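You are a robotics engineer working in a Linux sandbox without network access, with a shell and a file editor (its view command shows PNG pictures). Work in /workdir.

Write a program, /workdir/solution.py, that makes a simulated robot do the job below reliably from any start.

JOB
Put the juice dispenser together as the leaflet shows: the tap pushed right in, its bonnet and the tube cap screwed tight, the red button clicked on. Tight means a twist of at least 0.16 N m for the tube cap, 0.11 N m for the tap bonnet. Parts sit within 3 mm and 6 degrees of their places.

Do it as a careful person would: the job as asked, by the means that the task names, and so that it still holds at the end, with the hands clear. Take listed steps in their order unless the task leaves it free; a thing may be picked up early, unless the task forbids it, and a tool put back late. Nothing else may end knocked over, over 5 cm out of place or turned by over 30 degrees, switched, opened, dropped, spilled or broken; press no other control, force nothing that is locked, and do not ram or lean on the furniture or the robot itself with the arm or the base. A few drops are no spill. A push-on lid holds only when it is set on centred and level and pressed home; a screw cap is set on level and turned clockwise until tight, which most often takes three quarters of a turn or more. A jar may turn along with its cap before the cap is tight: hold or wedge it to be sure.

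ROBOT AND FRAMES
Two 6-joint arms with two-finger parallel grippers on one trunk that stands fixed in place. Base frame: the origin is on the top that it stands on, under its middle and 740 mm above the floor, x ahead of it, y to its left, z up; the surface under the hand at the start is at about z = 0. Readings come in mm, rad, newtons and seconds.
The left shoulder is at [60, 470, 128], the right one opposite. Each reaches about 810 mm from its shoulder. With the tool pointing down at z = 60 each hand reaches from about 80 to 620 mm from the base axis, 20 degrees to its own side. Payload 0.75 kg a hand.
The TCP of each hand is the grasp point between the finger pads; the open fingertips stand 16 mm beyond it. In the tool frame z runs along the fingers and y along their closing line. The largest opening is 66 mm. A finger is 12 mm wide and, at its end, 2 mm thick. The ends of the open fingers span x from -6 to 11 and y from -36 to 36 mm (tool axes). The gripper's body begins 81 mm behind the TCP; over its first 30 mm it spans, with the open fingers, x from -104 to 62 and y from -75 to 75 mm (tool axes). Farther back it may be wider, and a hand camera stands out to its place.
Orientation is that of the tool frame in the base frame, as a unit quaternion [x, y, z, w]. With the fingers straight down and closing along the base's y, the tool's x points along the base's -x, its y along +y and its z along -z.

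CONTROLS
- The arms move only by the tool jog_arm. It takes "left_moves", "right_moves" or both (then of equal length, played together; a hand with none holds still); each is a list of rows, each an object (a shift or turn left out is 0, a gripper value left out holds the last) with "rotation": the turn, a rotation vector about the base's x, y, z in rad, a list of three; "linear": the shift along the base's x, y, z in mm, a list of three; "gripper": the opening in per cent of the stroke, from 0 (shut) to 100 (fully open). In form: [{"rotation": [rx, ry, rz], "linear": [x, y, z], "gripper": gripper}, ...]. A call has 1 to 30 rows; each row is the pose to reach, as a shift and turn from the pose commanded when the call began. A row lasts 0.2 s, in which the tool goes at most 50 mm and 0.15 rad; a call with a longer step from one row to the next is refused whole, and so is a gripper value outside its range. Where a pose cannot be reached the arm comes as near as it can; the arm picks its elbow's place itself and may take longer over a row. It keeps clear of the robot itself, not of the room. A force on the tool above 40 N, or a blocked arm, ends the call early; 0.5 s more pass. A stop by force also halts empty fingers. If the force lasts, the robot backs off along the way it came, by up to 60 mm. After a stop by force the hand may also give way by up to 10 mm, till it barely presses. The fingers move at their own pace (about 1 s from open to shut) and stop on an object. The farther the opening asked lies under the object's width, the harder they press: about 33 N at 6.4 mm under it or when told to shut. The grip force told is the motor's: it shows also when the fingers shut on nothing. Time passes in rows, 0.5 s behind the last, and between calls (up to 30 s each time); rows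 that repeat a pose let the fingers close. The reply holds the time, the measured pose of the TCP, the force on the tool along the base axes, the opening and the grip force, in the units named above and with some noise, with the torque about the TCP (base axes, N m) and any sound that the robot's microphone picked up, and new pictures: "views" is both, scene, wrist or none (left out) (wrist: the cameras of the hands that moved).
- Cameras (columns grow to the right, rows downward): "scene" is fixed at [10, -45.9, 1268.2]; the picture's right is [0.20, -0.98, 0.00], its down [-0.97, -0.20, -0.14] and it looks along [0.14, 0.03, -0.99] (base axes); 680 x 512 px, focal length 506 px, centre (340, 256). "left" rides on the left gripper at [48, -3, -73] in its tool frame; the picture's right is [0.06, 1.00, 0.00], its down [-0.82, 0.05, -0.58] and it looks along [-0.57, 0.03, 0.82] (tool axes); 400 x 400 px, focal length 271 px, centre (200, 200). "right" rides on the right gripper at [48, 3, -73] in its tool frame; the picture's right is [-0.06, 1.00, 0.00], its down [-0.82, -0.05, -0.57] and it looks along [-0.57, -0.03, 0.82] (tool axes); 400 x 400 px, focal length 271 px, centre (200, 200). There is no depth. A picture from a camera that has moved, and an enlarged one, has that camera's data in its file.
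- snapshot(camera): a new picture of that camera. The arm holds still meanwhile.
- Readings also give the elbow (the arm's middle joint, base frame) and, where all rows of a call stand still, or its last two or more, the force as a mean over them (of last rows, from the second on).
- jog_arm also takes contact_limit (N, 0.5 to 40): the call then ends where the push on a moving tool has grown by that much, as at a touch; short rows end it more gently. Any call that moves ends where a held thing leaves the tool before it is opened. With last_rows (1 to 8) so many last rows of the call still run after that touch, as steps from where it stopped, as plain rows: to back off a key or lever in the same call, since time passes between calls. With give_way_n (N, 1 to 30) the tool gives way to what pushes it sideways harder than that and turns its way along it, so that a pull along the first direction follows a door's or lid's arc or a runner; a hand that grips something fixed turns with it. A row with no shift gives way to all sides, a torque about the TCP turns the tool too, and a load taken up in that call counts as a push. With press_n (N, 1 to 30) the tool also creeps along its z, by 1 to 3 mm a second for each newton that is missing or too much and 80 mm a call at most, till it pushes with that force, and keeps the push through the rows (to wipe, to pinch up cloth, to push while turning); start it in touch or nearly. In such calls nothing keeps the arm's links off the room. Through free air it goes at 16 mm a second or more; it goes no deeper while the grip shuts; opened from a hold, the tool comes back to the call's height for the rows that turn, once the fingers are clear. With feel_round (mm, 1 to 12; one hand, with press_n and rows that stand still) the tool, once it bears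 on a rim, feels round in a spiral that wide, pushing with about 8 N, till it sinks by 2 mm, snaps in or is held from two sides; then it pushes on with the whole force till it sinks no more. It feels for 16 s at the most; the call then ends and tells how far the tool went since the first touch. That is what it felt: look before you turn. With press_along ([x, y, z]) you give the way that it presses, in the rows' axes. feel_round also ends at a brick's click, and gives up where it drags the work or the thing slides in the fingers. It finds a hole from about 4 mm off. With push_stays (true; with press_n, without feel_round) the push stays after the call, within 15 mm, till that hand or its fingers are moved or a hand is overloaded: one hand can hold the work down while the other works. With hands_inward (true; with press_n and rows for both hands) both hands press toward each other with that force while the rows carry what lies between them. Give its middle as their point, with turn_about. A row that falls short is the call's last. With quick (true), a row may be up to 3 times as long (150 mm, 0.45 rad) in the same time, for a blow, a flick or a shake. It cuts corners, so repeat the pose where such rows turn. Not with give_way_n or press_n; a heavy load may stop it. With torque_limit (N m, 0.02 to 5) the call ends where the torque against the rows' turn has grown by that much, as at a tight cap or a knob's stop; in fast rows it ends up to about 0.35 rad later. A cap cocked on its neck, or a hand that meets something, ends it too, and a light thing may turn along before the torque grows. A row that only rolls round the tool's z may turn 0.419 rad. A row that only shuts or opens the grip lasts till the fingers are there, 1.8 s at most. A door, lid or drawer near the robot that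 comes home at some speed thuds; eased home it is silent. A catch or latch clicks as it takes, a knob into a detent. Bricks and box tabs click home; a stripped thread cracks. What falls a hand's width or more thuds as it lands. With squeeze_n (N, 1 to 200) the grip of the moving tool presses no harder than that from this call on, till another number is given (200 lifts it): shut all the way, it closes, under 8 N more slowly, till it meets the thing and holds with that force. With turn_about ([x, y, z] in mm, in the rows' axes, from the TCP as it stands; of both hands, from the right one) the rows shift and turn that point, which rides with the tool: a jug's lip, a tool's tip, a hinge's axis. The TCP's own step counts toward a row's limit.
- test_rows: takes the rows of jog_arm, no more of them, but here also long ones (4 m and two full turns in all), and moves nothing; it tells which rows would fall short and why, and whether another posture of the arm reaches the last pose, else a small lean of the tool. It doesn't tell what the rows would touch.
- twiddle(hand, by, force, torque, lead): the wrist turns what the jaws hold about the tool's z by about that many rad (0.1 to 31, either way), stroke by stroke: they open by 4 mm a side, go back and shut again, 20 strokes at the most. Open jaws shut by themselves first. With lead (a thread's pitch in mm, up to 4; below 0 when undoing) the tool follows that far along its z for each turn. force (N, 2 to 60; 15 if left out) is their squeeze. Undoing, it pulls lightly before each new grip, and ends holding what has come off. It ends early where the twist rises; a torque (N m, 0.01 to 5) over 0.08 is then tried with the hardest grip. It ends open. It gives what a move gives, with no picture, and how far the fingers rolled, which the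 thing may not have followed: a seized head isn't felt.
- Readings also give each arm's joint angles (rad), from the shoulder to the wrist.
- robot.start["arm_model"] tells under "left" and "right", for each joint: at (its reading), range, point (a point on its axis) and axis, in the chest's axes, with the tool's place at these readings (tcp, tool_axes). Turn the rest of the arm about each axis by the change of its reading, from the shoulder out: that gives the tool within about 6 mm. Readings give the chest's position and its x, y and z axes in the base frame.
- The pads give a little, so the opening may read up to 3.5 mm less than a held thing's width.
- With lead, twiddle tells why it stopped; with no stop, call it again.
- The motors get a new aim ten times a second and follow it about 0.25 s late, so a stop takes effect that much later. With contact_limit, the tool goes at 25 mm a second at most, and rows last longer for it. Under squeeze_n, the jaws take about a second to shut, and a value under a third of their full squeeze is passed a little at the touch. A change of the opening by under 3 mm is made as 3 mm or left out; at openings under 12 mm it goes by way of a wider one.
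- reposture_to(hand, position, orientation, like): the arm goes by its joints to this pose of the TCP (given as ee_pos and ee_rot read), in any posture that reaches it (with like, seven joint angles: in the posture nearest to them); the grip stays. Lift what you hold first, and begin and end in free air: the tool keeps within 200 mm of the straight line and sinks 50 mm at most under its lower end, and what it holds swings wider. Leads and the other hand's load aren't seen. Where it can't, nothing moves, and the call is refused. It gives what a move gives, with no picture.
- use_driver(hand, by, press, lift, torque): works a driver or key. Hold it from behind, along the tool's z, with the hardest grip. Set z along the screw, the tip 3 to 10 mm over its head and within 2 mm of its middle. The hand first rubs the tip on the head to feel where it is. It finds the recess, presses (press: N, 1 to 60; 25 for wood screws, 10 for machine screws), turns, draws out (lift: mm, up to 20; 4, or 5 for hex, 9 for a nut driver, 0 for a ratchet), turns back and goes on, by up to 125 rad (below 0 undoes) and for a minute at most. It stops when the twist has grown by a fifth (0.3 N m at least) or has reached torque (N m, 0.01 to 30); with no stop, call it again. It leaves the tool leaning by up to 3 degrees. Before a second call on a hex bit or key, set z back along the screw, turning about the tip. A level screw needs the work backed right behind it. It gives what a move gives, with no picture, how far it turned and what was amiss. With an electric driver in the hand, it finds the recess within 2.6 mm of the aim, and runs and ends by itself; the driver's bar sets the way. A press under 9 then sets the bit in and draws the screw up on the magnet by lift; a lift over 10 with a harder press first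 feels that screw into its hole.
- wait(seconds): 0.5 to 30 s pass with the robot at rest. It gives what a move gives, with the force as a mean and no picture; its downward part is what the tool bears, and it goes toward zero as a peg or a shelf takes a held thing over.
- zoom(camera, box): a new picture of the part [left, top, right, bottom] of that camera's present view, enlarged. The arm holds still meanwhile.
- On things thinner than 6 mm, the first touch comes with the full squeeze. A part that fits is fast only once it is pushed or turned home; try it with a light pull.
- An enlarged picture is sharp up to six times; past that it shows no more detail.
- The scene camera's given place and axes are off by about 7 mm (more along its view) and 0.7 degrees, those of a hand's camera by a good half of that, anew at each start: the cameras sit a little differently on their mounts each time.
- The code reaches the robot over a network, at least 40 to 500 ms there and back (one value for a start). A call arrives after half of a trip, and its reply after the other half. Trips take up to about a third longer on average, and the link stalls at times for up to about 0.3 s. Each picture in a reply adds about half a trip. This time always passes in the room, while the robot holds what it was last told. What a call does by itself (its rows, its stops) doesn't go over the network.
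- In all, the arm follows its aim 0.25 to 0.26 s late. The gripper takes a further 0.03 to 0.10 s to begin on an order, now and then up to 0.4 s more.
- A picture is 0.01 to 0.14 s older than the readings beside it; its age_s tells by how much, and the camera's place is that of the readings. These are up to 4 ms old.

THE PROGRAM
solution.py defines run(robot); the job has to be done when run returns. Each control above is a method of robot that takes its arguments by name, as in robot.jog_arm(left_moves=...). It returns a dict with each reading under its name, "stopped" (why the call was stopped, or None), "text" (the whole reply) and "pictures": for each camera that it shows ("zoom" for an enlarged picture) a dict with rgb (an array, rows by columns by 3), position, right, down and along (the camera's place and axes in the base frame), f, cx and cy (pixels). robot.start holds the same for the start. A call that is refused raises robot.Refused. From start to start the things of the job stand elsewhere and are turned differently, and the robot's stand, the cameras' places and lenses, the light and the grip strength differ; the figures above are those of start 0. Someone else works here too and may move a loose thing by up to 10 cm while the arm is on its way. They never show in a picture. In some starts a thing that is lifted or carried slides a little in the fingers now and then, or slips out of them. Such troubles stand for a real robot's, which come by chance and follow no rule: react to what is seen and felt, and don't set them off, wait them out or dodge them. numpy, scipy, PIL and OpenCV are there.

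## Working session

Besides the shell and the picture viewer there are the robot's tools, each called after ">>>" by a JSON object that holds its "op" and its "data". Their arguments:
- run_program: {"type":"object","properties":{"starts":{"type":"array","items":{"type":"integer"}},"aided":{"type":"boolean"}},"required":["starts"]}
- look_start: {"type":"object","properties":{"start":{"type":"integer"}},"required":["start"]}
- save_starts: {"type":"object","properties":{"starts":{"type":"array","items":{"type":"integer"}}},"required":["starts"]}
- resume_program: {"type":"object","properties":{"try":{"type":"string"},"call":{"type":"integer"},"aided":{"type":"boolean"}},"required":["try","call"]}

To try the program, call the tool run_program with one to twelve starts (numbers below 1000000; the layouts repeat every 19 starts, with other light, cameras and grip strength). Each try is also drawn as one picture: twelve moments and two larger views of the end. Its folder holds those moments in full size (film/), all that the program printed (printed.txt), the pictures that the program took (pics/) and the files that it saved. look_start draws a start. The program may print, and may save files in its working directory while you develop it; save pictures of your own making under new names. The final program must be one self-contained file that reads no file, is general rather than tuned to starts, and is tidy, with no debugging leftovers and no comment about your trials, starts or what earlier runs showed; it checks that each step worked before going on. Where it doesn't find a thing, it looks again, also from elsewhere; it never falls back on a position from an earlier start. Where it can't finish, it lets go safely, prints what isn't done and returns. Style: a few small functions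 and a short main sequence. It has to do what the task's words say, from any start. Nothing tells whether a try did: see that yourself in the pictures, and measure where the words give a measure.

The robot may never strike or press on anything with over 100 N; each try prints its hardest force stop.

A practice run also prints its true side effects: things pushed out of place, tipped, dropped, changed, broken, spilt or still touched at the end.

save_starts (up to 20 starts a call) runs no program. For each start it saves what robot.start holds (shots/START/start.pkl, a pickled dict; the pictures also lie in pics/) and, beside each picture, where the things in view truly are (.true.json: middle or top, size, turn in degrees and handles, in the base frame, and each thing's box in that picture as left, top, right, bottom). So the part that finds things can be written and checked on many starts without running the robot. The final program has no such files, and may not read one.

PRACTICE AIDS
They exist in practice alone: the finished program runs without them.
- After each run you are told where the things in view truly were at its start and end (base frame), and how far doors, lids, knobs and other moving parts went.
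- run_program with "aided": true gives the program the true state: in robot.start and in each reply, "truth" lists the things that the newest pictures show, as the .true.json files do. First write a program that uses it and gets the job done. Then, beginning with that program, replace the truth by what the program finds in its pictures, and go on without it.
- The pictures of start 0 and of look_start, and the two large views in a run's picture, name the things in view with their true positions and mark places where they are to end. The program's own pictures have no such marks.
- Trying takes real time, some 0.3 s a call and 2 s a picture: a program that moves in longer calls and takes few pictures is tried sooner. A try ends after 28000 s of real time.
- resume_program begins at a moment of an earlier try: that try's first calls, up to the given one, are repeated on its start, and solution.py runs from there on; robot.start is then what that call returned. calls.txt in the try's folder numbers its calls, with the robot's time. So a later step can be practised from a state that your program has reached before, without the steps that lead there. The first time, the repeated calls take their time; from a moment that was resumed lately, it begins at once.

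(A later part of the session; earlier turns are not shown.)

```bash
cd /workdir; cat src/h_main.py src/e_looking.py
```

```text
# ---------------------------------------------------------------- the job

def free_hands(cell):
    """Lays down what the hands still hold and parks the arms."""
    for arm in sorted(cell.arms, key=lambda arm: not arm.held):
        arm.relax()
        if not (arm.held and arm.gap > arm.held.handle.width - 6 and cell.sight_held(cell.hand_view(arm), arm, 0.2)):
            arm.held = None
            arm.set_gap(arm.gap + 12)
        withdraw(cell, arm)
    for arm in cell.arms:
        if arm.held:
            lay_by(cell, arm)


def recover(cell):
    """Frees the hands after a mishap and finds out where the stand and the thing last handled have got to."""
    free_hands(cell)
    stand, thing = cell.things['stand'], cell.focus
    cell.expect(stand, stand.pose, on_table(stand.pose, 10, 0.2))
    views = views_of(cell, nearest_arm(cell, stand), apply(stand.pose, np.array([0, -30, 80])), (300, 400), 2)
    if not sum(cell.sight(view, stand) for view in views):
        find(cell, stand)
    park(cell)
    if cell.things['tube'].base and thing.name != 'lid':
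        right_tube(cell, cell.things['tube'])
        park(cell)
    if thing is not stand:
        cell.expect(thing, thing.pose, spread(4, 3, 0.06, 0.08))
        if not inspect(cell, nearest_arm(cell, thing), [thing]):
            find(cell, thing)


def persist(cell, action, thing):
    """Does a step and parks the arms, starting over when it goes wrong."""
    cell.focus = thing
    for attempt in range(5):
        try:
            if attempt:
                recover(cell)
                park(cell)
            action(cell, thing)
            return park(cell)
        except Trouble as trouble:
            print(f'{thing.name}: {trouble}')
    raise Trouble(f'too much goes wrong with the {thing.name}')


def park(cell):
    for arm in cell.arms:
        withdraw(cell, arm)


STEPS = [('fit the drip pan', fit_in_stand, 'pan'), ('fit the drip grid', fit_in_stand, 'grid'),
         ('fit the cooling block', fit_in_stand, 'block'), ('bring the stand within reach', bring_near, 'stand'),
         ('fit the tank', fit, 'tank'), ('push the tap in', fit_tap, 'tap'), ('fit the plunger', fit, 'plunger'),
         ('set the bonnet on', fit, 'bonnet'), ('screw the bonnet tight', screw_bonnet, 'bonnet'),
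         ('click the button on', fit, 'button'), ('fit the ice tube', fit, 'tube'),
         ('set the cap on', fit, 'cap'), ('screw the cap tight', screw_cap, 'cap'),
         ('square the tap up', check_tap, 'tap'), ('put the lid on', fit, 'lid')]


def let_go(cell):
    """Frees the hands; what cannot be laid on a free spot is lowered onto whatever is below it."""
    with suppress(Trouble):
        free_hands(cell)
    for arm in cell.arms:
        with suppress(Trouble):
            if arm.held:
                arm.push(shift(z=-arm.pose[Z, 3]) @ arm.pose, -UP, 14, 0)
                release(cell, arm, 50)


def run(robot):
    cell, to_do = Cell(robot), list(STEPS)
    try:
        look_around(cell)
        while to_do:
            _, action, name = to_do[0]
            persist(cell, action, cell.things[name])
            to_do.pop(0)
    except Trouble as trouble:
        let_go(cell)
        print(f'Stopped: {trouble}. Not done:', ', '.join(step[0] for step in to_do))


# ---------------------------------------------------------------- finding things

REST = np.array([0, -0.2, 0.9, 0, 1.9, 0])
# Postures from which a hand overlooks its half of the table.
STATIONS = np.array([(waist, -0.45, 1.49, 0, 2.08, 0) for waist in (0.15, 0.8, 1.45)]
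                    + [(waist, 0.21, 0.98, 0, 1.95, 0) for waist in (1.15, 0.75, 0.35)])
HAND_CAMERA = np.array([48, 0, -73.0])
# The parts that their own hand sees badly, with the point on them that the other hand looks at.
WATCHED = {'tank': 70 * UP, 'tap': np.array([0, 53, 7])}
FREE_SIGHT = np.array([-np.sin(0.36), 0, np.cos(0.36)])


def station_views(cell):
    views = []
    for arm in cell.arms:
        for q in STATIONS:
            if cell.clearance(arm, q, FULL_GAP) > 25:
                cell.travel(arm, q, FULL_GAP)
                views.append(cell.hand_view(arm))
        cell.travel(arm, REST)
    return views


def viewpoints(cell, arm, point, distances, count, room):
    """Free postures, as unlike each other as may be, in which the hand's camera sees the point ahead of the fingers."""
    spin, lean, roll = cell.random.uniform((-PI, 0, -PI), (PI, 1.2, PI), (4000, 3)).T
    poses = turn(Z, spin) @ turn(Y, lean) @ turn(Z, roll) @ turn(Y, PI)
    sight = HAND_CAMERA + cell.random.uniform(*distances, (len(poses), 1)) * FREE_SIGHT
    poses[:, :3, 3] = point - np.einsum('nij,nj->ni', poses[:, :3, :3], sight)
    q, eyes = joints_for(arm.side, poses), (poses @ shift(*HAND_CAMERA))[:, :3, 3]
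    ok = (poses[:, Z, :3] @ FREE_SIGHT < (-0.55 if arm.other.held else -0.7)) & (slack(q) > 0.05) & (np.abs(q[:, 3]) < 1.3)
    for thing in cell.known(but=[cell.things['clutter']]):
        if distance(thing.model, thing.pose, point) > 8:
            ok &= ~hidden(thing.model, apply(inv(thing.pose), point), apply(inv(thing.pose), eyes))
    for centre, radius in zip(*arm.other.spheres(arm.other.joints, arm.other.gap)):
        share = np.clip((eyes - point) @ (centre - point) / norm(eyes - point, axis=1) ** 2, 0, 1)
        ok &= norm(point + share[:, None] * (eyes - point) - centre, axis=1) > radius + 30 * share
    if ok.any():
        ok[ok] = cell.clearance(arm, q[ok], FULL_GAP) > room
    q, traits = q[ok], np.c_[q * (2, 2, 2, 1.5, 1.5, 0.6), eyes * 4 / distances[0]][ok]
    chosen = list(norm(q - arm.joints, axis=1).argsort()[:1])
    while 0 < len(chosen) < min(count, len(q)):
        chosen.append(norm(traits[:, None] - traits[chosen], axis=2).min(1).argmax())
    return list(q[chosen])


def views_of(cell, arm, point, distances, count, room=25, zoom=1):
    """Takes pictures of a point from several sides, one after the other."""
    postures = viewpoints(cell, arm, point, distances, count, room)
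    while postures:
        cell.travel(arm, postures.pop(int(norm(np.array(postures) - arm.joints, axis=1).argmin())), FULL_GAP)
        yield cell.hand_view(arm, point, zoom)


def inspect(cell, arm, things):
    """Measures things from three sides around the last of them; tells whether that one showed."""
    small, seen = EXTENT[things[-1].name] < 60, 0
    points = apply(things[-1].pose, SURFACE[things[-1].name])
    top = np.r_[points.mean(0)[:2], points[:, Z].max() + 1]
    if things[-1] is arm.other.held:
        top = apply(things[-1].pose, WATCHED[things[-1].name])
    for view in views_of(cell, arm, top, (190, 310 if arm.other.held else 250), 3, zoom=2 if small and np.ptp(points[:, Z]) < 60 else 1):
        seen += [cell.sight(view, thing) for thing in things][-1]
    for thing in things:
        cell.put(thing, cell.survey.places[thing.place])
    return seen >= 2


def nearest_arm(cell, thing):
    return min(cell.arms, key=lambda arm: norm(thing.pose[:3, 3] - SHOULDER[arm.side]))


def overlaps(cell, thing, pose):
    """Whether a thing at this pose would stand inside another one."""
    points = apply(pose, SURFACE[thing.name])
    return any(np.mean(distance(other.model, other.pose, points) < 1) > 0.15
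               for other in cell.known(but=[thing, cell.things['clutter']]) if not other.base)


def support(cell, views, thing, pose):
    """How strongly the views agree that the thing is at this pose, and the sightings that speak for it."""
    merits, sightings = [], []
    for view in views:
        if cell.in_view(view, thing, pose) > 0.5:
            guess, doubt = cell.survey.preview(view.stance, pose)
            fit = cell.match(view, thing, guess, doubt + on_table(pose, 2, 0.05))
            merits.append(min(fit.score / CLARITY.get(thing.name, 1), 1) * (0.3 + tint(view, thing.name, fit.pose)))
            if merits[-1] > 0.3:
                sightings.append((view.stance, fit))
    weights = 0.7 ** np.arange(len(merits))
    return np.dot(sorted(merits, reverse=True), weights) / (0.4 + weights.sum()), sightings


def search(cell, views, things):
    """Looks for things anywhere on the table; returns those that it does not find."""
    hints = {thing: [] for thing in things}
    for view in views:
        view.blockers = []
        overhead = Overhead(view, cell.survey.camera(view.stance)[0])
        for thing in things:
            thing.pose = None
            hints[thing] += overhead.candidates(thing.name)
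    for thing in things:
        poses = []
        for _, pose in sorted(hints[thing], key=lambda hint: -hint[0]):
            if len(poses) < 6 and not overlaps(cell, thing, pose) and all(np.dot(apart(pose, p), (1, 40)) > 14 for p in poses):
                poses.append(pose)
        merit, sightings, pose = max(((*support(cell, views, thing, pose), pose) for pose in poses),
                                     key=lambda found: found[0], default=(0, [], None))
        if merit > 0.3:
            cell.expect(thing, pose, on_table(pose, 30, 0.2))
            cell.survey.sightings += [(stance, thing.place, fit) for stance, fit in sightings]
            cell.survey.solve()
            thing.pose = cell.survey.places[thing.place]
    return [thing for thing in things if thing.pose is None]


def expect_in_holder(cell, plunger):
    plunger.base = cell.things['holder']
    cell.expect(plunger, plunger.base.pose @ shift(35, -21, 10), spread(3, 0.5, 0.02, 0.01))


def find(cell, thing):
    """Looks for a thing that is not where it was, first around there and then all over the table."""
    if thing.name == 'plunger':
        find(cell, cell.things['holder'])
        expect_in_holder(cell, thing)
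        if inspect(cell, nearest_arm(cell, thing), [thing]):
            return
    thing.base, views, before = None, [], thing.pose
    if before is not None:
        arm = nearest_arm(cell, thing)
        views = list(views_of(cell, arm, before[:3, 3] * (1, 1, 0), (300, 400), 4))
        cell.travel(arm, REST)
    for _ in range(3):
        if views and not search(cell, views, [thing]):
            thing.pose, pose = before, thing.pose
            return cell.put(thing, pose)
        thing.pose = before
        views += station_views(cell)
    raise Trouble(f'the {thing.name} is nowhere to be seen')


def calibrate(cell, arm):
    """Measures the stand from very different postures; tells whether it stayed in its place."""
    stand = cell.things['stand']
    views = views_of(cell, arm, apply(stand.pose, np.array([0, -20, 100])), (260, 380), 6, 39)
    seen = [cell.sight(view, stand) for view in views]
    cell.travel(arm, REST)
    return sum(seen) >= 4 and any(seen[-2:])


def look_around(cell):
    """Finds the stand and the parts, and calibrates both arms."""
    things = cell.things
    for arm in cell.arms:
        arm.follow([np.r_[arm.joints[0], REST[1:]], REST], gap=FULL_GAP)
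    views = station_views(cell)
    for name in 'stand', 'leaflet':
        search(cell, views, [things[name]])
    for _ in range(3):
        if things['stand'].pose is not None and all(calibrate(cell, arm) for arm in cell.arms):
            break
        find(cell, things['stand'])
    else:
        raise Trouble('the stand does not show clearly')
    missing = search(cell, views, [things[name] for name in list(LOOKS)[2:-1]])
    for point in table_grid([(150, -300), (500, 301)], 300).reshape(-1, 3):
        if missing:
            arm = cell.left if point[Y] > 0 else cell.right
            views += views_of(cell, arm, point, (300, 380), 2)
            cell.travel(arm, REST)
            missing = search(cell, views, missing)
    if missing:
        raise Trouble('not found: ' + ', '.join(thing.name for thing in missing))
    things['clutter'].pose = None
    expect_in_holder(cell, things['plunger'])
```

```bash
cd /workdir; cat src/f_handling.py
```

```text
# ---------------------------------------------------------------- picking up and putting down

LIFT = np.array([30 * UP, 60 * UP])
# A way to carry a thing: its effort, the arm, the tool's pose on the thing, and the thing's turn at the goal.
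Plan = namedtuple('Plan', 'cost arm grasp spin')


def opening(thing, extra):
    return min(FULL_GAP, max(thing.handle.width + extra, 16))


def effort(cell, arm, poses, offsets, gap, but=(), load=None):
    """How awkward it is to be at each pose and at these offsets from it; infinite where it cannot be."""
    q = joints_for(arm.side, np.stack([poses] + [shift(*offset) @ poses for offset in offsets], 1))
    free = slack(q).min(1)
    free[np.abs(q - q[:, :1]).max((1, 2)) > 1] = -1
    cost, ok = np.full(len(poses), np.inf), free > 0
    if ok.any():
        room = cell.clearance(arm, q[ok], gap, but, load, 5).min(1)
        cost[ok] = (np.where(room > 0, np.interp(room, (0, 6, 15), (4, 0.7, 0)), np.inf)
                    + 4 * np.maximum(0.35 - free[ok], 0) + 0.1 * np.abs(q[ok, 0, 5]))
    return cost + sum(3 * (norm(q[:, 0] - posture, axis=1) < 0.5) for posture in arm.balked)


def best_turn(cell, arm, thing, pose, grasps, offsets, gap):
    """For each grasp the least effort with the thing at this pose, and the turn of the thing that gives it."""
    spins = thing.handle.turns
    cost = effort(cell, arm, ((pose @ spins)[None] @ grasps[:, None]).reshape(-1, 4, 4), offsets, gap, [thing])
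    cost = cost.reshape(len(grasps), -1)
    return cost.min(1), spins[cost.argmin(1)]


def plan_carry(cell, arm, thing, start, goal, offsets):
    """How the arm best takes the thing from one pose to another."""
    grasps, extra = thing.handle.grasps, 22
    if apart(start, goal)[0] < 20:
        start, extra = shift(*(goal - start)[:3, 3]) @ start, 2
    take, firsts = best_turn(cell, arm, thing, start, grasps, LIFT, opening(thing, extra))
    bring, lasts = best_turn(cell, arm, thing, goal, grasps, offsets, opening(thing, 4))
    lean, slant = (np.arccos((-(start @ firsts @ grasps)[:, Z, :3] @ way).clip(-1, 1)) for way in (UP, FREE_SIGHT))
    cost = take + bring + 2 * lean + slant + 0.01 * np.abs(grasps[:, X, 3])
    k = cost.argmin()
    return Plan(cost[k], arm, firsts[k] @ grasps[k], lasts[k] @ inv(firsts[k]))


def best_carry(cell, thing, start, goal, offsets, arms=None):
    return min((plan_carry(cell, arm, thing, start, goal, offsets) for arm in arms or cell.arms), key=lambda plan: plan.cost)


def spot(cell, arm, thing, yaw=0.12):
    """Measures a resting thing from where the hand is, allowing for its having shifted and turned."""
    cell.focus = thing
    cell.expect(thing, thing.pose, on_table(thing.pose, 50 * yaw, yaw))
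    if not cell.sight(cell.hand_view(arm), thing):
        raise Trouble(f'the {thing.name} is not where it was')


def check_hold(cell, view, arm):
    if arm.gap < arm.held.handle.width - 6 or not cell.sight_held(view, arm):
        raise Trouble(f'the {arm.held.name} is not properly in the hand')


def seize(cell, arm, thing, grasp):
    """Closes in on the thing by sight and grips it."""
    cramped = cell.clearance(arm, joints_for(arm.side, thing.pose @ grasp), opening(thing, 22), [thing]) < 0
    cell.travel(arm, shift(z=60) @ thing.pose @ grasp, opening(thing, 10 if cramped else 22))
    for height in 25, 0:
        spot(cell, arm, thing)
        arm.glide(shift(z=height + 5) @ thing.pose @ grasp)
        arm.settle(shift(z=height) @ thing.pose @ grasp, (1.5, 1.5, 6) if height else (0.8, 0.8, 1.2))
    if apart(arm.pose, thing.pose @ grasp)[0] > 4:
        arm.balked.append(arm.joints)
        raise Trouble(f'the {arm.name} hand does not get down to the {thing.name}')
    grip = inv(arm.pose) @ thing.pose
    arm.set_gap(0)
    arm.held, arm.grip, thing.base = thing, grip, None


def pick(cell, arm, thing, grasp):
    seize(cell, arm, thing, grasp)
    arm.glide(shift(z=40) @ arm.pose)
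    check_hold(cell, cell.hand_view(arm), arm)


def release(cell, arm, height, centred=None):
    """Opens the fingers a little and draws them off, first returning to a pose in which they are centred if one is given."""
    thing = arm.held
    arm.relax()
    arm.held = None
    arm.set_gap(opening(thing, 10))
    cell.expect(thing, thing.pose, spread(2, 1.5, 0.02, 0.03))
    if centred is not None:
        arm.settle(centred, (2, 2, 1))
    arm.glide(shift(*height * arm.way_out) @ arm.pose, 8)


def put_down(cell, arm, pose):
    """Sets the held thing on the table."""
    thing = arm.held
    cell.travel(arm, shift(z=35) @ pose @ inv(arm.grip))
    check_hold(cell, cell.hand_view(arm), arm)
    tool = pose @ inv(arm.grip)
    arm.glide(shift(z=8) @ tool, 6)
    arm.slide(shift(z=1) @ tool, -UP)
    arm.push(tool, -UP, arm.force[Z] + 4, 5)
    release(cell, arm, 50)
    cell.put(thing, pose)
    spot(cell, arm, thing)
    cell.travel(arm, REST)


def free_poses(cell, thing, remoteness, keep_off=()):
    """Poses in which the thing could rest on the table, at spots that are well clear and not remote."""
    spots = table_grid([(80, -400), (500, 401)], 20).reshape(-1, 3)
    obstacles = [(other.model, other.pose) for other in cell.known(but=[thing])] + list(keep_off)
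    obstacles += [(ARM_BASE, shift(*shoulder)) for shoulder in SHOULDER.values()]
    room = np.min([distance(model, pose, spots + 5 * UP) for model, pose in obstacles], axis=0) - EXTENT[thing.name]
    cost = np.where(room > 35, remoteness(spots) - np.minimum(room, 90), np.inf)
    lying = LOOKS[thing.name][0]
    likeness = lying[:, Z, :3] @ thing.pose[Z, :3]
    lying = lying[(likeness > likeness.max() - 0.01) & (lying[:, Z, 3] < 20)]
    for _ in range(6):
        if np.isfinite(cost.min()):
            spot = spots[cost.argmin()]
            cost[norm(spots - spot, axis=1) < 45] = np.inf
            yield from shift(*spot) @ lying[::max(1, len(lying) // 9)]


def move(cell, thing, choices):
    """Takes a thing to the best of several places on the table, each given after the effort that it will cause later."""
    for thing.handle in [HANDLES[thing.name]] + SPARE_HANDLES.get(thing.name, []):
        least, best = np.inf, None
        for later, pose in sorted(choices, key=lambda choice: choice[0]):
            if later + 1 < least:
                plan = best_carry(cell, thing, thing.pose, pose, LIFT)
                if plan.cost + later < least:
                    least, best, goal = plan.cost + later, plan, pose @ plan.spin
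        if best:
            pick(cell, best.arm, thing, best.grasp)
            return put_down(cell, best.arm, goal)
    raise Trouble(f'no arm can move the {thing.name} as needed')


def move_aside(cell, thing, keep_off):
    """Takes a loose thing to a free spot nearby that is clear of the given bodies."""
    poses = free_poses(cell, thing, lambda spots: norm(spots - thing.pose[:3, 3], axis=1), keep_off)
    move(cell, thing, [(apart(pose, thing.pose)[0] / 150, pose) for pose in poses])


def lay_by(cell, arm):
    """Sets the held thing on a free spot in front of the arm."""
    thing, handy = arm.held, np.array([260, 240 * arm.side, 0])
    poses = np.array([pose @ spin for pose in free_poses(cell, thing, lambda spots: norm(spots - handy, axis=1))
                      for spin in thing.handle.turns])
    put_down(cell, arm, poses[effort(cell, arm, poses @ inv(arm.grip), LIFT, opening(thing, 10), [thing]).argmin()])


def fetch(cell, thing, goal, offsets, arms):
    """Picks the thing up with the arm that brings it to the goal best, after laying it within that arm's reach."""
    for _ in range(3):
        thing.handle = HANDLES[thing.name]
        plan = best_carry(cell, thing, thing.pose, goal, offsets, arms)
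        if np.isfinite(plan.cost):
            pick(cell, plan.arm, thing, plan.grasp)
            return plan
        poses = free_poses(cell, thing, lambda spots: np.hypot(spots[:, X] - 140, np.abs(spots[:, Y]) + 300))
        move(cell, thing, [(best_carry(cell, thing, pose, goal, offsets, arms).cost, pose) for pose in poses])
    raise Trouble(f'no arm can bring the {thing.name} to its place')
```

```bash
cd /workdir; cat src/c_vision.py
```

```text
# ---------------------------------------------------------------- pictures

# Where a picture was taken from: the arm's side, its joints, and the camera's pose in the tool frame.
Stance = namedtuple('Stance', 'side q mount')


class View:
    """A picture from a hand's camera."""

    def __init__(self, picture, arm):
        self.rgb, self.f = picture['rgb'], picture['f']
        self.centre = np.array([picture['cx'], picture['cy']]) - 0.5
        self.size = np.array(self.rgb.shape[1::-1])
        self.image = cv2.GaussianBlur(16 * np.sqrt(self.rgb.astype(np.float32) + 8), (0, 0), 0.7)
        u, _, v = np.linalg.svd(np.c_[picture['right'], picture['down'], picture['along']])
        camera = shift(*picture['position'])
        camera[:3, :3] = u @ v
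        self.stance = Stance(arm.side, arm.q, inv(arm.reading) @ camera)
        self.mask = np.zeros(self.rgb.shape[:2], np.uint8)
        self.blockers, self.maps, self.table = [], None, None

    def pixels(self, points):
        return self.centre + self.f * points[..., :2] / np.maximum(points[..., 2:], 1)

    def rays(self, pixels):
        return np.concatenate([(pixels - self.centre) / self.f, np.ones_like(pixels[..., :1])], -1)

    def cover(self, points):
        """Masks the convex body with these corners, given in the camera's frame."""
        corners = np.clip(self.pixels(points), -1e4, 1e4).astype(np.int32)
        cv2.fillConvexPoly(self.mask, cv2.convexHull(corners), 1)

    def shows(self, points):
        """Which points, in the camera's frame, are in the picture and behind nothing known."""
        uv = self.pixels(points)
        ok = (points[:, Z] > 10) & (uv > 2).all(1) & (uv < self.size - 3).all(1)
        ok[ok] = self.mask[uv[ok, 1].astype(int), uv[ok, 0].astype(int)] == 0
        for model, pose in self.blockers:
            into = inv(pose)
            ok[ok] = ~hidden(model, into[:3, 3], apply(into, points[ok]), 0.3)
        return ok

    def project(self, model, pose, spacing=4):
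        """A model's edge points that show: in its own frame, in the camera's and in the picture, with their normals."""
        own, ways, dark = outline(model, inv(pose)[:3, 3], spacing * max(norm(pose[:3, 3]), 60) / self.f)
        points = apply(pose, own)
        uv, ok = self.pixels(points), self.shows(points)
        along = self.pixels(points + 0.1 * ways @ pose[:3, :3].T) - uv
        normals = along[:, ::-1] * (-1, 1) / (norm(along, axis=1, keepdims=True) + 1e-12)
        return own[ok], points[ok], uv[ok], normals[ok], dark[ok]

    def sample(self, uv):
        uv = uv.astype(np.float32)
        return cv2.remap(self.image, uv[..., 0], uv[..., 1], cv2.INTER_LINEAR, borderMode=cv2.BORDER_REPLICATE)

    def nearest_edges(self, uv, normals, dark, reach):
        """For each point the offset to the likeliest edge along its normal, and a weight."""
        steps = np.arange(-reach - 1, reach + 1.01, 0.5)
        across = uv[:, None] + steps[:, None] * normals[:, None]
        along = normals[:, None, ::-1] * (1, -1)
        profile = np.mean([self.sample(across + k * along) for k in (-1.5, 0, 1.5)], axis=0)
        rise = profile[:, 2:] - profile[:, :-2]
        slope = norm(rise, axis=2) * ~(dark[:, None] & (rise.sum(2) < 0))
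        before, here, after = slope[:, :-2], slope[:, 1:-1], slope[:, 2:]
        merit = ((here >= before) & (here > after)) * here / (here + 12) * np.exp(-1.4 * (steps[2:-2] / reach) ** 2)
        best = np.arange(len(uv)), merit.argmax(1)
        a, b, c = before[best], here[best], after[best]
        offset = steps[2:-2][best[1]] + 0.5 * np.clip(0.5 * (a - c) / np.minimum(a - 2 * b + c, -1e-6), -0.5, 0.5)
        return offset, (merit[best] > 0) * b * b / (b * b + 36)


def edge_maps(image, blur):
    """How clearly each pixel lies on an edge whose normal has one of eight directions."""
    gx, gy = cv2.Sobel(image, cv2.CV_32F, 1, 0) / 8, cv2.Sobel(image, cv2.CV_32F, 0, 1) / 8
    xx, xy, yy = (gx * gx).sum(2), (gx * gy).sum(2), (gy * gy).sum(2)
    maps = []
    for a in circle(16)[:8]:
        energy = np.float32(np.cos(a) ** 2 * xx + np.sin(2 * a) * xy + np.sin(a) ** 2 * yy)
        clear = (energy / (xx + yy + 1e-3)) ** 4 * energy / (energy + 50)
        maps.append(cv2.GaussianBlur(cv2.dilate(clear, np.ones((3, 3))), (0, 0), blur))
    return maps


def direction_bins(normals):
    return np.round(np.arctan2(normals[:, 1], normals[:, 0]) * 8 / PI).astype(int) % 8


def peaks(scores, count, spacing):
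    scores = scores.copy()
    for _ in range(count):
        v, u = np.unravel_index(scores.argmax(), scores.shape)
        yield u, v, scores[v, u]
        scores[max(0, v - spacing):v + spacing + 1, max(0, u - spacing):u + spacing + 1] = -np.inf


def likely_shifts(view, model, pose, radius):
    """The picture shifts within the radius at which the model's outline matches best."""
    _, _, uv, normals, _ = view.project(model, pose, 6)
    if view.maps is None:
        view.maps = [np.where(view.mask, 0.15, m) for m in edge_maps(view.image, 1.5)]
    maps = [np.pad(m, radius, constant_values=0.15) for m in view.maps]
    scores = np.zeros((2 * radius + 1, 2 * radius + 1))
    for (u, v), k in zip(np.round(uv).astype(int), direction_bins(normals)):
        scores += maps[k][v:v + 2 * radius + 1, u:u + 2 * radius + 1]
    return [np.array([u, v]) - radius for u, v, _ in peaks(scores, 3, 4)]


SIZE_ERROR = 0.2


class Fit:
    """A model's pose in the camera's frame, refined on the picture's edges from an uncertain guess."""

    def __init__(self, view, model, guess, covariance, start, reach, jump=None):
        self.pose, self.score, self.count, self.surprise, self.settled = start, 0.0, 0, 0.0, False
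        prior = inv(covariance)
        for radius in [r for r in (12, 9, 7, 5, 4, 3) if r <= reach] + [2.5, 2, 1.5]:
            own, points, uv, normals, dark = view.project(model, self.pose)
            if len(uv) < 10:
                return
            slope = np.c_[normals, -(normals * points[:, :2]).sum(1) / points[:, Z]] * view.f / points[:, Z:]
            slope = slope @ self.pose[:3, :3]
            jacobian = np.c_[slope, np.cross(own, slope)]
            if jump is None:
                offset, weight = view.nearest_edges(uv, normals, dark, radius)
            else:
                offset, weight, jump = normals @ jump, np.full(len(uv), 0.03), None
            misfit = offset * (weight[0] != 0.03)
            depth = np.r_[own.mean(0) - inv(self.pose)[:3, 3], 0, 0, 0] * SIZE_ERROR / norm(own.std(0))
            for _ in range(4):
                weighted = jacobian.T * (weight / (1 + (misfit / (0.4 * radius)) ** 2) ** 2)
                damped = np.linalg.solve(np.eye(6) + weighted @ jacobian @ np.outer(depth, depth), weighted)
                information, pull = damped @ jacobian, damped @ offset
                step = np.linalg.solve(information + prior, pull - prior @ to_vector(inv(guess) @ self.pose))
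                misfit = offset - jacobian @ step
            self.pose = self.pose @ to_pose(step)
        self.information, self.pull = information, pull - information @ step
        self.count, self.score = len(uv), float(np.mean(weight * np.exp(-misfit ** 2)))
        error = to_vector(inv(guess) @ self.pose)
        self.surprise = float(np.sqrt(error @ prior @ error))

    def merit(self):
        return self.score * np.exp(-0.008 * self.surprise ** 2)


def best_fit(view, model, guess, covariance, lever):
    """Fits the model, searching as widely as the covariance of the guess calls for; its turn shows at the lever's end."""
    scatter, scale = guess[:3, :3] @ covariance[:3, :3] @ guess[:3, :3].T, view.f / max(guess[Z, 3], 50)
    radius = int(3 * np.sqrt(scatter[X, X] + scatter[Y, Y]) * scale)
    fits = [Fit(view, model, guess, covariance, guess, radius)]
    if radius > 5:
        fits += [Fit(view, model, guess, covariance, guess, radius / 3 + 3, jump)
                 for jump in likely_shifts(view, model, guess, min(radius, 90))]
    start, swing = max(fits, key=Fit.merit).pose, 3 * np.sqrt(covariance[5, 5])
    for yaw in np.linspace(0, swing, min(int(swing * lever * scale / 12), 8) + 1)[1:]:
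        fits += [Fit(view, model, guess, covariance, start @ turn(Z, sign * yaw), 7) for sign in (-1, 1)]
    return max(fits, key=Fit.merit)


# ---------------------------------------------------------------- searching a picture

TABLE = np.array([(-60, -600), (700, 600)])


def table_grid(corners, step):
    """Points of the table top between two corners, in rows of rising y."""
    x, y = np.meshgrid(*(np.arange(low, high, step) for low, high in np.transpose(corners)))
    return np.stack([x, y, 0 * x], -1)


def colour_maps(image, table):
    """How clearly each pixel has each colour, judged against the colour of the table."""
    r, g, b = np.moveaxis(2 * np.log(image / table), -1, 0)
    grey = np.minimum(2 * (b - r) - 0.14, 0.7 - (b - r))
    cues = {'blue': b - r - 0.6, 'red': r - g - 0.35, 'dark': np.minimum(-g - 0.45, 0.6 - np.abs(b - r)),
            'grey': np.minimum(grey, g + 0.55), 'pale': np.minimum(grey, g + 0.2), 'wood': np.minimum(2 * (r - b) - 0.18, g + 0.4)}
    return {name: np.clip(0.5 + 4 * cue, 0, 1) for name, cue in cues.items()}


def tint(view, name, pose):
    """How well the colours fit a thing at this pose in the camera's frame."""
    return np.mean([colour_maps(view.sample(view.pixels(apply(pose, at))[None]), view.table)[colour].mean()
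                    for colour, at in LOOKS[name][1].items()])


class Overhead:
    """A view redrawn from straight above, in layers for the heights at which a thing's edges lie."""
    CELL, STOREY, BORDER = 2.0, 8.0, 130

    def __init__(self, view, camera):
        self.view, self.camera, self.layers = view, camera, {}
        spots = table_grid(TABLE, 20).reshape(-1, 3)
        spots = spots[view.shows(apply(inv(camera), spots)) & (norm(spots - camera[:3, 3], axis=1) < 1.8 * camera[Z, 3])]
        view.table = np.median(view.sample(view.pixels(apply(inv(camera), spots))[None])[0], axis=0)
        self.middle = spots.mean(0)
        self.ground = table_grid([spots.min(0)[:2] - 20, spots.max(0)[:2] + 20], self.CELL)

    def layer(self, storey):
        if storey not in self.layers:
            uv = self.view.pixels(apply(inv(self.camera), self.ground + (0, 0, storey * self.STOREY))).astype(np.float32)
            image, seen = self.view.sample(uv), cv2.remap(1 - self.view.mask, uv, None, cv2.INTER_NEAREST)
            maps = {**dict(enumerate(edge_maps(image, 1.0))), **colour_maps(image, self.view.table)}
            self.layers[storey] = {key: np.pad(np.uint8(255 * plane * seen), self.BORDER) for key, plane in maps.items()}
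        return self.layers[storey]

    def gather(self, keys, points):
        """For each spot of the table the mean of the named maps at these offsets from it."""
        rows, columns = self.ground.shape[:2]
        storeys = np.round(points[:, Z] / self.STOREY).astype(int)
        slant = (self.camera[:2, 3] - self.middle[:2]) / self.camera[Z, 3]
        cells = np.round((points[:, :2] + np.outer(storeys * self.STOREY - points[:, Z], slant)) / self.CELL).astype(int)
        total = np.zeros((rows, columns), np.uint16)
        for key, storey, (u, v) in zip(keys, storeys, cells + self.BORDER):
            total += self.layer(storey)[key][v:v + rows, u:u + columns]
        return total / np.float32(255 * len(points))

    def candidates(self, name):
        """The likeliest poses of a thing, each after its score."""
        poses, colours = LOOKS[name]
        best, which = np.zeros(self.ground.shape[:2], np.float32), np.zeros(self.ground.shape[:2], int)
        for k, pose in enumerate(poses):
            eye = apply(inv(shift(*self.middle) @ pose), self.camera[:3, 3])
            points, ways, _ = outline(MODELS[name], eye, 3 + EXTENT[name] / 12)
            points, ways = apply(pose, points), ways @ pose[:3, :3].T
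            level = np.abs(ways[:, Z]) < 0.9
            scores = self.gather(direction_bins(ways[level, 1::-1] * (1, -1)), points[level])
            scores *= 0.3 + sum(self.gather([colour] * len(at), apply(pose, at)) for colour, at in colours.items()) / len(colours)
            which[scores > best], best = k, np.maximum(best, scores)
        return [(score, shift(*self.ground[v, u]) @ poses[which[v, u]]) for u, v, score in peaks(best, 4, 8)]


# ---------------------------------------------------------------- calibration

def spread(sideways, up, tilt, yaw):
    """Covariance of a pose in its own frame."""
    return np.diag(np.square([sideways, sideways, up, tilt, tilt, yaw]))


def on_table(pose, sideways, yaw):
    """Covariance of the pose of a thing that rests on the table, whichever side is up."""
    carry = adjoint(inv(pose) @ shift(*pose[:3, 3]))
    return carry @ spread(sideways, 0.4, 0.004, yaw) @ carry.T


class Survey:
    """Least squares over all sightings for joint offsets, camera mounts and resting things.

    The unknowns are six joint offsets and six mount errors for each arm,
    and six more for each place at which a thing has rested.
    """
    SIGMA = np.array(2 * ([0.02, 0.02, 0.02, 0.06, 0.05, 0.01] + [4] * 3 + [0.007] * 3))
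    CAMERA_NOISE, MODEL_NOISE = spread(0.5, 0.5, 0.002, 0.002), spread(0.2, 0.5, 0.004, 0.003)

    def __init__(self):
        self.errors, self.covariance = np.zeros(24), np.diag(self.SIGMA ** 2)
        self.places, self.priors, self.sightings = [], [], []

    def offsets(self, side):
        return self.errors[6 - 6 * side:][:6]

    def mount(self, stance):
        return stance.mount @ to_pose(self.errors[12 - 6 * stance.side:][:6])

    def camera(self, stance):
        """The camera's pose, and how it moves with the calibration errors."""
        side, first, jacobian = stance.side, 6 - 6 * stance.side, np.zeros((6, 24))
        frames = chain(side, stance.q + self.offsets(side))
        pose = frames[-1] @ self.mount(stance)
        for j, axis in enumerate(AXES):
            jacobian[:, first + j] = adjoint(inv(pose) @ frames[j])[:, 3 + axis] * (-side if axis == Z else 1)
        jacobian[:, first + 6:first + 12] = np.eye(6)
        return pose, jacobian

    def add_place(self, pose, covariance):
        self.places.append(pose)
        self.priors.append((pose, inv(covariance)))
        self.covariance = np.pad(self.covariance, (0, 6))
        self.covariance[-6:, -6:] = covariance
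        return len(self.places) - 1

    def linearise(self, stance, pose):
        """A pose as the camera should see it, how that moves with the errors and the pose, and the noise left over."""
        camera, jacobian = self.camera(stance)
        pose = inv(camera) @ pose
        carry = adjoint(inv(pose))
        return pose, np.c_[-carry @ jacobian, np.eye(6)], carry @ self.CAMERA_NOISE @ carry.T + self.MODEL_NOISE

    def predict(self, stance, place):
        """A place as the camera should see it, with its covariance."""
        pose, jacobian, noise = self.linearise(stance, self.places[place])
        unknowns = np.r_[0:24, 24 + 6 * place:30 + 6 * place]
        return pose, jacobian @ self.covariance[np.ix_(unknowns, unknowns)] @ jacobian.T + noise

    def preview(self, stance, pose):
        """The same for a pose that is taken to be exact."""
        pose, jacobian, noise = self.linearise(stance, pose)
        return pose, jacobian[:, :24] @ self.covariance[:24, :24] @ jacobian[:, :24].T + noise

    def solve(self):
        for _ in range(2):
            size = len(self.covariance)
            normal, pull = np.zeros((size, size)), np.zeros(size)
            normal[:24, :24], pull[:24] = np.diag(self.SIGMA ** -2), -self.errors / self.SIGMA ** 2
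            for k, (pose, weight) in enumerate(self.priors):
                own = slice(24 + 6 * k, 30 + 6 * k)
                normal[own, own], pull[own] = weight, -weight @ to_vector(inv(pose) @ self.places[k])
            for stance, place, fit in self.sightings:
                pose, jacobian, noise = self.linearise(stance, self.places[place])
                unknowns = np.r_[0:24, 24 + 6 * place:30 + 6 * place]
                damp = inv(np.eye(6) + fit.information @ noise)
                weight, error = damp @ fit.information, to_vector(inv(pose) @ fit.pose)
                trust = 1 / (1 + error @ weight @ error / 15) if fit.settled else 1
                normal[np.ix_(unknowns, unknowns)] += trust * jacobian.T @ weight @ jacobian
                pull[unknowns] += trust * jacobian.T @ (weight @ error + damp @ fit.pull)
                fit.settled = True
            self.covariance = inv(normal)
            step = self.covariance @ pull
            self.errors += step[:24]
            self.places = [pose @ to_pose(d) for pose, d in zip(self.places, step[24:].reshape(-1, 6))]
```

```bash
cd /workdir; cat src/d_robot.py
```

```text
# ---------------------------------------------------------------- the arms

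FULL_GAP = 66.0
# Cross-sections of a finger: z, lowest x, highest x, inner and outer face beyond the half gap.
FINGER = np.array([(16, -3, 9, 0, 2), (8, -6, 12, 0.5, 5), (0, -8, 14, 1, 8), (-10, -12, 16, 2, 11), (-20, -15, 19, 2.5, 15),
                   (-30, -19, 23, 3, 20), (-40, -23, 27, 4, 25), (-52, -28, 35, 5, 28), (-62, -28, 33, 6, 28),
                   (-72, -20, 25, 6, 28)])
# Spheres (x, y, z, radius) that stand for the gripper's body and its cameras.
GRIPPER = np.array([(x, y, z, 10) for x in (-10, 14) for y in range(-68, 69, 17) for z in (-88, -98)]
                   + [(35, 0, -90, 8), (53, 0, -90, 17), (-50, 0, -128, 15), (-8, 0, -122, 36), (-8, 0, -160, 38), (0, 0, -200, 42)]
                   + [(x, y, z, 19) for x, z in ((-97, -119), (-80, -124)) for y in (-12, 12)], float)
COARSE = np.r_[0:8 * len(FINGER):7, -len(GRIPPER) - 14:0]
# The room around its own base that an arm keeps out of.
ARM_BASE = [Tube(116, -128, -44), Tube(55, -128, 50)]
# Errors that are not steered against, in free air and where the work itself guides the tool.
PLAY, GUIDED = np.repeat([0.1, 0.008], 3), np.repeat([1, 0.025], 3)
# How far each joint trails its command: by friction, and by more friction and sag for each mm of the hand's lever.
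FRICTION = np.radians([0.08, 0.05, 0.08, 0.23, 0.25, 0.12])
LOADED_FRICTION = np.radians([0, 0.00145, 0.0011, 0, 0, 0])
SAG = np.radians([0, 0.0023, 0.0017, 0.0046, 0.002, 0])


def lags(side, q):
    """The sag of each joint, and half the dead band that friction leaves between its command and its reading."""
    frames = chain(side, q)
    hand = (frames[4] + frames[6])[..., :3, 3] / 2
    levers = np.stack([np.cross(frames[j][..., :3, axis], hand - frames[j][..., :3, 3])[..., Z] * (-side if axis == Z else 1)
                       for j, axis in enumerate(AXES)], -1)
    return SAG * levers, FRICTION + LOADED_FRICTION * np.abs(levers)


def finger_corners(gap, side, grow=0.0):
    """Corners of one finger in the tool frame, four for each cross-section."""
    return np.array([[(x, side * (gap / 2 + y), z + grow) for x in (x0 - grow, x1 + grow) for y in (y0 - grow, y1 + grow)]
                     for z, x0, x1, y0, y1 in FINGER])


class Arm:
    """One arm. Its methods take true poses and make up for calibration errors and joint friction."""

    def __init__(self, cell, name, side):
        self.cell, self.name, self.side = cell, name, side
        self.held, self.grip, self.way_out, self.balked = None, None, UP, []
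        self.read(cell.robot.start)
        self.bias = np.zeros(3)
        self.command = self.aim(self.q)
        self.lens = View(cell.robot.start['pictures'][name], self)

    def read(self, reply):
        self.reading = shift(*reply[self.name + '_ee_pos'])
        self.reading[:3, :3] = Rotation.from_quat(reply[self.name + '_ee_rot']).as_matrix()
        self.gap, self.force = reply[self.name + '_finger_gap'], np.array(reply[self.name + '_contact_force'])
        self.moment = np.array(reply[self.name + '_moment'])
        exact, told = joints_for(self.side, self.reading), np.delete(reply[self.name + '_joint angles'], 2)
        self.q = exact if np.abs(exact - told).max() < 0.5 else told

    def aim(self, q, ways=0):
        """The command that brings the readings to this posture, with the joints turning in these directions."""
        sag, band = lags(self.side, q)
        return shift(*self.bias) @ chain(self.side, q + sag + ways * band)[-1]

    @property
    def joints(self):
        return self.q + self.cell.survey.offsets(self.side)

    @property
    def pose(self):
        return chain(self.side, self.joints)[-1]

    @property
    def load(self):
        return self.held and (self.held, self.grip)

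    @property
    def point(self):
        """The working point in the tool frame: the origin of what is held, else the TCP."""
        return shift(*self.grip[:3, 3]) if self.held else np.eye(4)

    @property
    def other(self):
        return next(arm for arm in self.cell.arms if arm is not self)

    def spheres(self, q, gap):
        """Centres and radii of spheres that fill the arm, for one posture or many."""
        frames = chain(self.side, q)
        fingers = np.concatenate([finger_corners(gap, side).reshape(-1, 3) for side in (-1, 1)])
        shoulder, elbow, wrist = (frames[j][..., None, :3, 3] for j in (1, 2, 4))
        share = np.linspace(0, 1, 7)[:, None]
        centres = [apply(frames[-1], np.r_[fingers, GRIPPER[:, :3]]),
                   elbow + share * (wrist - elbow), elbow + 0.55 * share * (shoulder - elbow)]
        return np.concatenate(centres, -2), np.r_[np.zeros(len(fingers)), GRIPPER[:, 3], [38] * 7, [48] * 7]

    def room_beside(self, q, other_q):
        """The room between this arm and the other one, less the margin that the robot insists on."""
        (own, radii), (others, sizes) = self.spheres(q, FULL_GAP), self.other.spheres(other_q, self.other.gap)
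        gaps = norm(own[..., COARSE, None, :] - others[..., None, COARSE, :], axis=-1) - radii[COARSE, None] - sizes[COARSE]
        return gaps.min((-1, -2)) - 15

    def rows(self, poses):
        base = self.command
        return [{'linear': (pose[:3, 3] - base[:3, 3]).tolist(), 'rotation': to_vector(pose @ inv(base))[3:].tolist()}
                for pose in poses]

    def jog(self, poses, gap=None):
        """Commands poses as the motors read them; tells whether they were all within reach."""
        poses = [step for a, b in zip([self.command, *poses], poses) for step in between(a, b, 45, 0.14)]
        for first in range(0, len(poses), 30):
            batch = poses[first:first + 30]
            rows = self.rows(batch)
            if gap is not None:
                rows[0]['gripper'] = float(np.clip(100 * gap / FULL_GAP, 0, 100))
            reply = self.cell.call('jog_arm', **{self.name + '_moves': rows})
            if reply.get('stopped') or 'out of reach' in reply['text']:
                self.command = self.aim(self.q)
                if reply.get('stopped'):
                    raise Trouble(reply['stopped'])
                return False
            self.command = batch[-1]
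        return True

    def follow(self, path, pace=35, gap=None):
        """Goes through postures in free air, and learns from how far it ends beside the last one."""
        anchor, ways, poses = self.q, np.zeros(6), []
        for goal in np.array(path) - self.cell.survey.offsets(self.side):
            goal = np.where(np.abs(goal - anchor) > 0.0008, goal, anchor)
            ways = np.where(goal != anchor, np.sign(goal - anchor), ways)
            probe = chain(self.side, np.linspace(anchor, goal, 9))[-1]
            length, angle = np.max([apart(a, b) for a, b in zip(probe, probe[1:])], axis=0) * 8
            count = int(max(length / pace, angle / min(0.1, pace / 150))) + 1
            poses += list(self.aim(np.linspace(anchor, goal, count + 1)[1:], ways))
            anchor = goal
        if self.jog(poses + poses[-1:], gap):
            self.bias += np.clip(0.5 * (chain(self.side, anchor)[-1] - self.reading)[:3, 3], -3, 3)

    def glide(self, goal, pace=12):
        """Moves the tool on a straight line through free air."""
        path = joints_for(self.side, np.array(between(self.pose, goal, pace, 0.08)))
        if np.isnan(path).any() or np.abs(np.diff(np.r_[[self.joints], path], axis=0)).max() > 1:
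            raise Trouble(f'the {self.name} arm cannot go straight to its goal')
        self.follow(path, 1.3 * pace)

    def error(self, goal):
        """The shift and the turn, about the base's axes, that would take the tool's working point to the goal."""
        return np.r_[((goal - self.pose) @ self.point)[:3, 3], to_vector(goal @ inv(self.pose))[3:]]

    def corrected(self, motion):
        """The command with its working point shifted and turned."""
        return nudged(self.command @ self.point, motion) @ inv(self.point)

    def settle(self, goal, tolerance=(0.6, 0.6, 1.5)):
        """Creeps up to a pose, till it is within the tolerances along the base's axes."""
        tolerance = np.r_[tolerance, [0.015] * 3]
        for attempt in range(12):
            error = self.error(goal)
            if (np.abs(error) < tolerance * (1 + attempt / 10)).all():
                break
            if not self.jog([self.corrected(0.8 * (error - error.clip(-PLAY, PLAY)))]):
                break

    def steer(self, goal, way, step, play=PLAY):
        """Advances the command by a step along the way, and toward the line through the goal."""
        error = self.error(goal)
        error[:3] -= error[:3] @ way * way
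        return self.jog([self.corrected(0.7 * (error - error.clip(-play, play)) + np.r_[step * way, 0, 0, 0])])

    def slide(self, goal, way):
        """Advances the command by as much as the goal lies ahead, which presses only lightly on what is in the way."""
        ahead = self.error(goal)[:3] @ way
        for _ in range(int(np.ceil(ahead / 4))):
            self.steer(goal, way, ahead / np.ceil(ahead / 4))

    def push(self, goal, way, force, beyond, play=GUIDED):
        """Presses on along the line through the goal till the force is met, something snaps or the goal is well passed."""
        for _ in range(60):
            missing, strain = force + self.force @ way, apart(self.command, self.reading)[0]
            if missing < 0 or strain > 55 or self.error(goal)[:3] @ way < -beyond or self.cell.snapped:
                break
            if not self.steer(goal, way, np.clip(0.4 * missing, 2.5, 6), play):
                break

    def bear(self, last, goal, force=None):
        """Takes what is gripped from one pose to the next, pressing along the tool if a force is given."""
        error, axis = self.error(last).reshape(2, 3), goal[:3, Z]
        deeper = error[0] @ axis
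        error = 0.5 * (error - np.outer(error @ axis, axis))
        if force:
            error[0] += axis * np.clip(min(0.2 * (force + self.force @ axis), deeper + 9), -2, 2)
        self.jog([self.corrected(error.ravel()) @ inv(last) @ goal] * 3)

    def twist(self):
        """The torque against turning clockwise."""
        return -self.moment @ self.pose[:3, Z]

    def relax(self):
        """Takes the strain off the joints without moving."""
        self.jog(between(self.command, self.aim(self.q), 6, 0.03))

    def set_gap(self, gap):
        self.jog([self.command], gap)


# ---------------------------------------------------------------- the workplace

# What may have become of a grip: how far the thing has slid, how much it has moved besides, and how unlikely that is.
SLIDES = (0, 0.05, 0), (0, 1, 0.03), (3, 2, 0.07), (8, 2, 0.09), (13, 2, 0.1), (18, 2, 0.11)


class Thing:
    """A thing with its pose, its place in the survey, and the thing that it sits in."""

    def __init__(self, name):
        self.name, self.model, self.handle = name, MODELS[name], HANDLES.get(name)
        self.round = name in HANDLES and len(self.handle.turns) > 2
        self.pose = self.place = self.base = None


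class Cell:
    """The robot, what it knows about the things, and ways to look and to move among them."""

    def __init__(self, robot):
        self.robot, self.survey = robot, Survey()
        self.things = {name: Thing(name) for name in MODELS}
        self.things['pole'].pose = self.things['clutter'].pose = np.eye(4)
        self.arms = self.left, self.right = Arm(self, 'left', 1), Arm(self, 'right', -1)
        self.random, self.snapped, self.focus = np.random.default_rng(0), False, None

    def call(self, control, **arguments):
        try:
            reply = getattr(self.robot, control)(**arguments)
        except self.robot.Refused as refusal:
            raise Trouble(f'refused: {refusal}') from None
        for arm in self.arms:
            if arm.name + '_ee_pos' in reply:
                arm.read(reply)
            if arm.held:
                arm.held.pose = arm.pose @ arm.grip
        self.snapped = 'snap' in reply['text'].partition('heard')[2]
        return reply

    def put(self, thing, pose):
        """Notes a thing's new pose; what sits in it goes along."""
        if thing.round and thing.pose is not None:
            pose = pose @ turn(Z, -heading(inv(thing.pose) @ pose))
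        for other in self.things.values():
            if other.base is thing and thing.pose is not None:
                self.put(other, pose @ inv(thing.pose) @ other.pose)
        thing.pose = pose

    def expect(self, thing, pose, covariance):
        """Notes that a thing now rests about there."""
        self.put(thing, pose)
        thing.place = self.survey.add_place(pose, covariance)

    def hand_view(self, arm, point=None, zoom=1):
        """A new picture from the hand with the fingers masked, which may be enlarged about a point."""
        lens, mount = arm.lens, self.survey.mount(arm.lens.stance)
        if zoom == 1:
            view = arm.lens = View(self.call('snapshot', camera=arm.name)['pictures'][arm.name], arm)
        else:
            half = lens.size / 2 / zoom
            middle = np.clip(lens.pixels(apply(inv(arm.pose @ mount), point)), half, lens.size - half)
            box = np.r_[middle - half, middle + half].astype(int).tolist()
            view = View(self.call('zoom', camera=arm.name, box=box)['pictures']['zoom'], arm)
        for side in -1, 1:
            corners = apply(inv(mount), finger_corners(arm.gap, side, 1.2))
            for a, b in zip(corners[:8], corners[1:]):
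                view.cover(np.r_[a, b])
        return view

    def known(self, but=()):
        return [thing for thing in self.things.values() if thing.pose is not None and thing not in but]

    def in_view(self, view, thing, pose):
        """The share of a thing that the view would show at this pose; notes in the view what stands in the way."""
        into = inv(self.survey.camera(view.stance)[0])
        view.blockers = [(other.model, into @ other.pose) for other in self.known(but=[thing, self.things['clutter']])]
        return view.shows(apply(into @ pose, SURFACE[thing.name])).mean()

    def match(self, view, thing, guess, covariance):
        self.in_view(view, thing, np.eye(4))
        return best_fit(view, thing.model, guess, covariance, 0 if thing.round else EXTENT[thing.name])

    def sight(self, view, thing, least=0.4):
        """Measures a resting thing in a view; tells whether it was there."""
        fit = self.match(view, thing, *self.survey.predict(view.stance, thing.place))
        if fit.score < least * CLARITY.get(thing.name, 1) or fit.surprise > 6:
            return False
        self.survey.sightings.append((view.stance, thing.place, fit))
        self.survey.solve()
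        self.put(thing, self.survey.camera(view.stance)[0] @ fit.pose)
        return True

    def sight_held(self, view, arm, least=0.35):
        """Measures how the held thing sits in the fingers, where it may have slid down; tells whether it was there."""
        mount, carry = self.survey.mount(view.stance), adjoint(inv(arm.grip) @ shift(z=10))
        play = carry @ np.diag(np.square([1, 0.7, 1, 0.008, 0.05, 0.015])) @ carry.T
        down = -arm.pose[Z, :3] * (1, 0, 1)
        fits = {self.match(view, arm.held, inv(mount) @ shift(*slid * down) @ arm.grip, play * size ** 2): doubt
                for slid, size, doubt in SLIDES}
        fit = max(fits, key=lambda fit: fit.score - fits[fit] * CLARITY.get(arm.held.name, 1))
        if fit.score < least * CLARITY.get(arm.held.name, 1):
            return False
        arm.grip = mount @ fit.pose
        arm.held.pose = arm.pose @ arm.grip
        return True

    def clearance(self, arm, q, gap=None, but=(), load=None, padding=0):
        """The least distance from the arm, padded but for the fingers, and from a load (thing, grip) to everything else."""
        gap = arm.gap if gap is None else gap
        centres, radii = arm.spheres(q, gap)
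        radii = radii + padding * (radii > 0)
        room = np.min(centres[..., Z] - radii + np.clip(15 + 5 * centres[..., Z], 0, 15) * (radii == 0), axis=-1)
        for places, spare in (centres, 10), (arm.spheres(q - self.survey.offsets(arm.side), gap)[0], 0):
            room = np.minimum(room, np.min((distance(ARM_BASE, shift(*SHOULDER[arm.side]), places) - radii)[..., :-14], -1) + spare)
        if load:
            points = apply(load[1], SURFACE[load[0].name])
            centres = np.concatenate([centres, apply(chain(arm.side, q)[-1], points)], -2)
            radii, but = np.r_[radii, np.zeros(len(points))], [*but, load[0]]
            room = np.minimum(room, np.min(centres[..., -len(points):, Z], axis=-1))
        for thing in self.known(but):
            near = norm(centres[..., :2] - thing.pose[:2, 3], axis=-1) - radii < EXTENT[thing.name] + 40
            if near.any():
                gaps = np.full(near.shape, 40.0)
                gaps[near] = distance(thing.model, thing.pose, centres[near]) - np.broadcast_to(radii, near.shape)[near]
                room = np.minimum(room, gaps.min(-1))
        return np.minimum(room, arm.room_beside(q, arm.other.joints))

    def waypoints(self, arm, ends):
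        """Random postures: above and behind the two ends, between them, and drawn back toward the shoulder."""
        exits = np.repeat(chain(arm.side, ends)[-1], 30, axis=0)
        scatter, back = self.random.uniform(0, (0.6, 1.5), (60, 2)).T[..., None]
        ways = UP + scatter * self.random.normal(size=(60, 3)) - back * exits[:, :3, Z]
        exits[:, :3, 3] += ways * self.random.uniform(15, 90, (60, 1))
        share, back, fold, scatter = self.random.uniform((-0.4, -0.1, -0.5, 0), (1.4, 1, 0.9, 0.8), (400, 4)).T
        nodes = ends[0] + share.clip(0, 1)[:, None] * (ends[1] - ends[0]) + self.random.normal(size=(400, 6)) * scatter[:, None] ** 3
        nodes[:, [1, 2, 4]] += np.c_[-back, fold, back - fold] * np.sqrt(scatter)[:, None]
        exits = joints_for(arm.side, exits)
        return np.r_[[REST], exits[slack(exits) > 0], nodes.clip(LOWEST, HIGHEST)]

    def route(self, arm, goal, gap, margin):
        """The shortest chain of postures to the goal that keeps the margin, if a random roadmap holds one."""
        ends, load = np.array([arm.joints, goal]), arm.load
        tips, rooms = chain(arm.side, ends)[-1][:, :3, 3], self.clearance(arm, ends, gap, load=load) - 2

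        def clear(q):
            needed = rooms + margin / 90 * norm(chain(arm.side, q)[-1][:, None, :3, 3] - tips, axis=2)
            return self.clearance(arm, q, gap, load=load) > np.minimum(needed.min(1), margin)

        def passable(a, b):
            return clear(np.linspace(a, b, int(np.abs(b - a).max() / 0.04) + 2)).all()

        if passable(*ends):
            return [goal]
        nodes = self.waypoints(arm, ends)
        nodes = np.r_[ends, nodes[clear(nodes)][:180]]
        costs, tested = norm((nodes[:, None] - nodes) * (1, 1, 1, 0.7, 0.7, 0.3), axis=2) ** 2 + 0.05, set()
        for _ in range(150):
            before, way = dijkstra(costs, indices=1, return_predecessors=True)[1], [0]
            while way[-1] != 1 and before[0] >= 0:
                way.append(before[way[-1]])
            edges = list(zip(way, way[1:]))
            for a, b in set(edges) - tested:
                tested |= {(a, b), (b, a)}
                if not passable(nodes[a], nodes[b]):
                    costs[a, b] = costs[b, a] = np.inf
            if all(np.isfinite(costs[edge]) for edge in edges):
                path = []
                while len(way) > 1:
                    way = way[next(k for k in range(len(way) - 1, 0, -1) if k == 1 or passable(nodes[way[0]], nodes[way[k]])):]
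                    path.append(nodes[way[0]])
                return path

    def travel(self, arm, goal, gap=None):
        """Takes the arm to a posture, or to a pose, through free air."""
        q = goal if goal.ndim == 1 else joints_for(arm.side, goal)
        if slack(q) < -0.1:
            raise Trouble(f'the {arm.name} arm cannot reach its goal')
        path = next(filter(None, (self.route(arm, q, max(arm.gap, gap or 0), margin) for margin in (22, 16, 12, 8, 8, 5))), None)
        if not path:
            raise Trouble(f'the {arm.name} arm finds no free way')
        arm.way_out = UP
        arm.follow(path, 25 if arm.held else 35, gap=gap)
```

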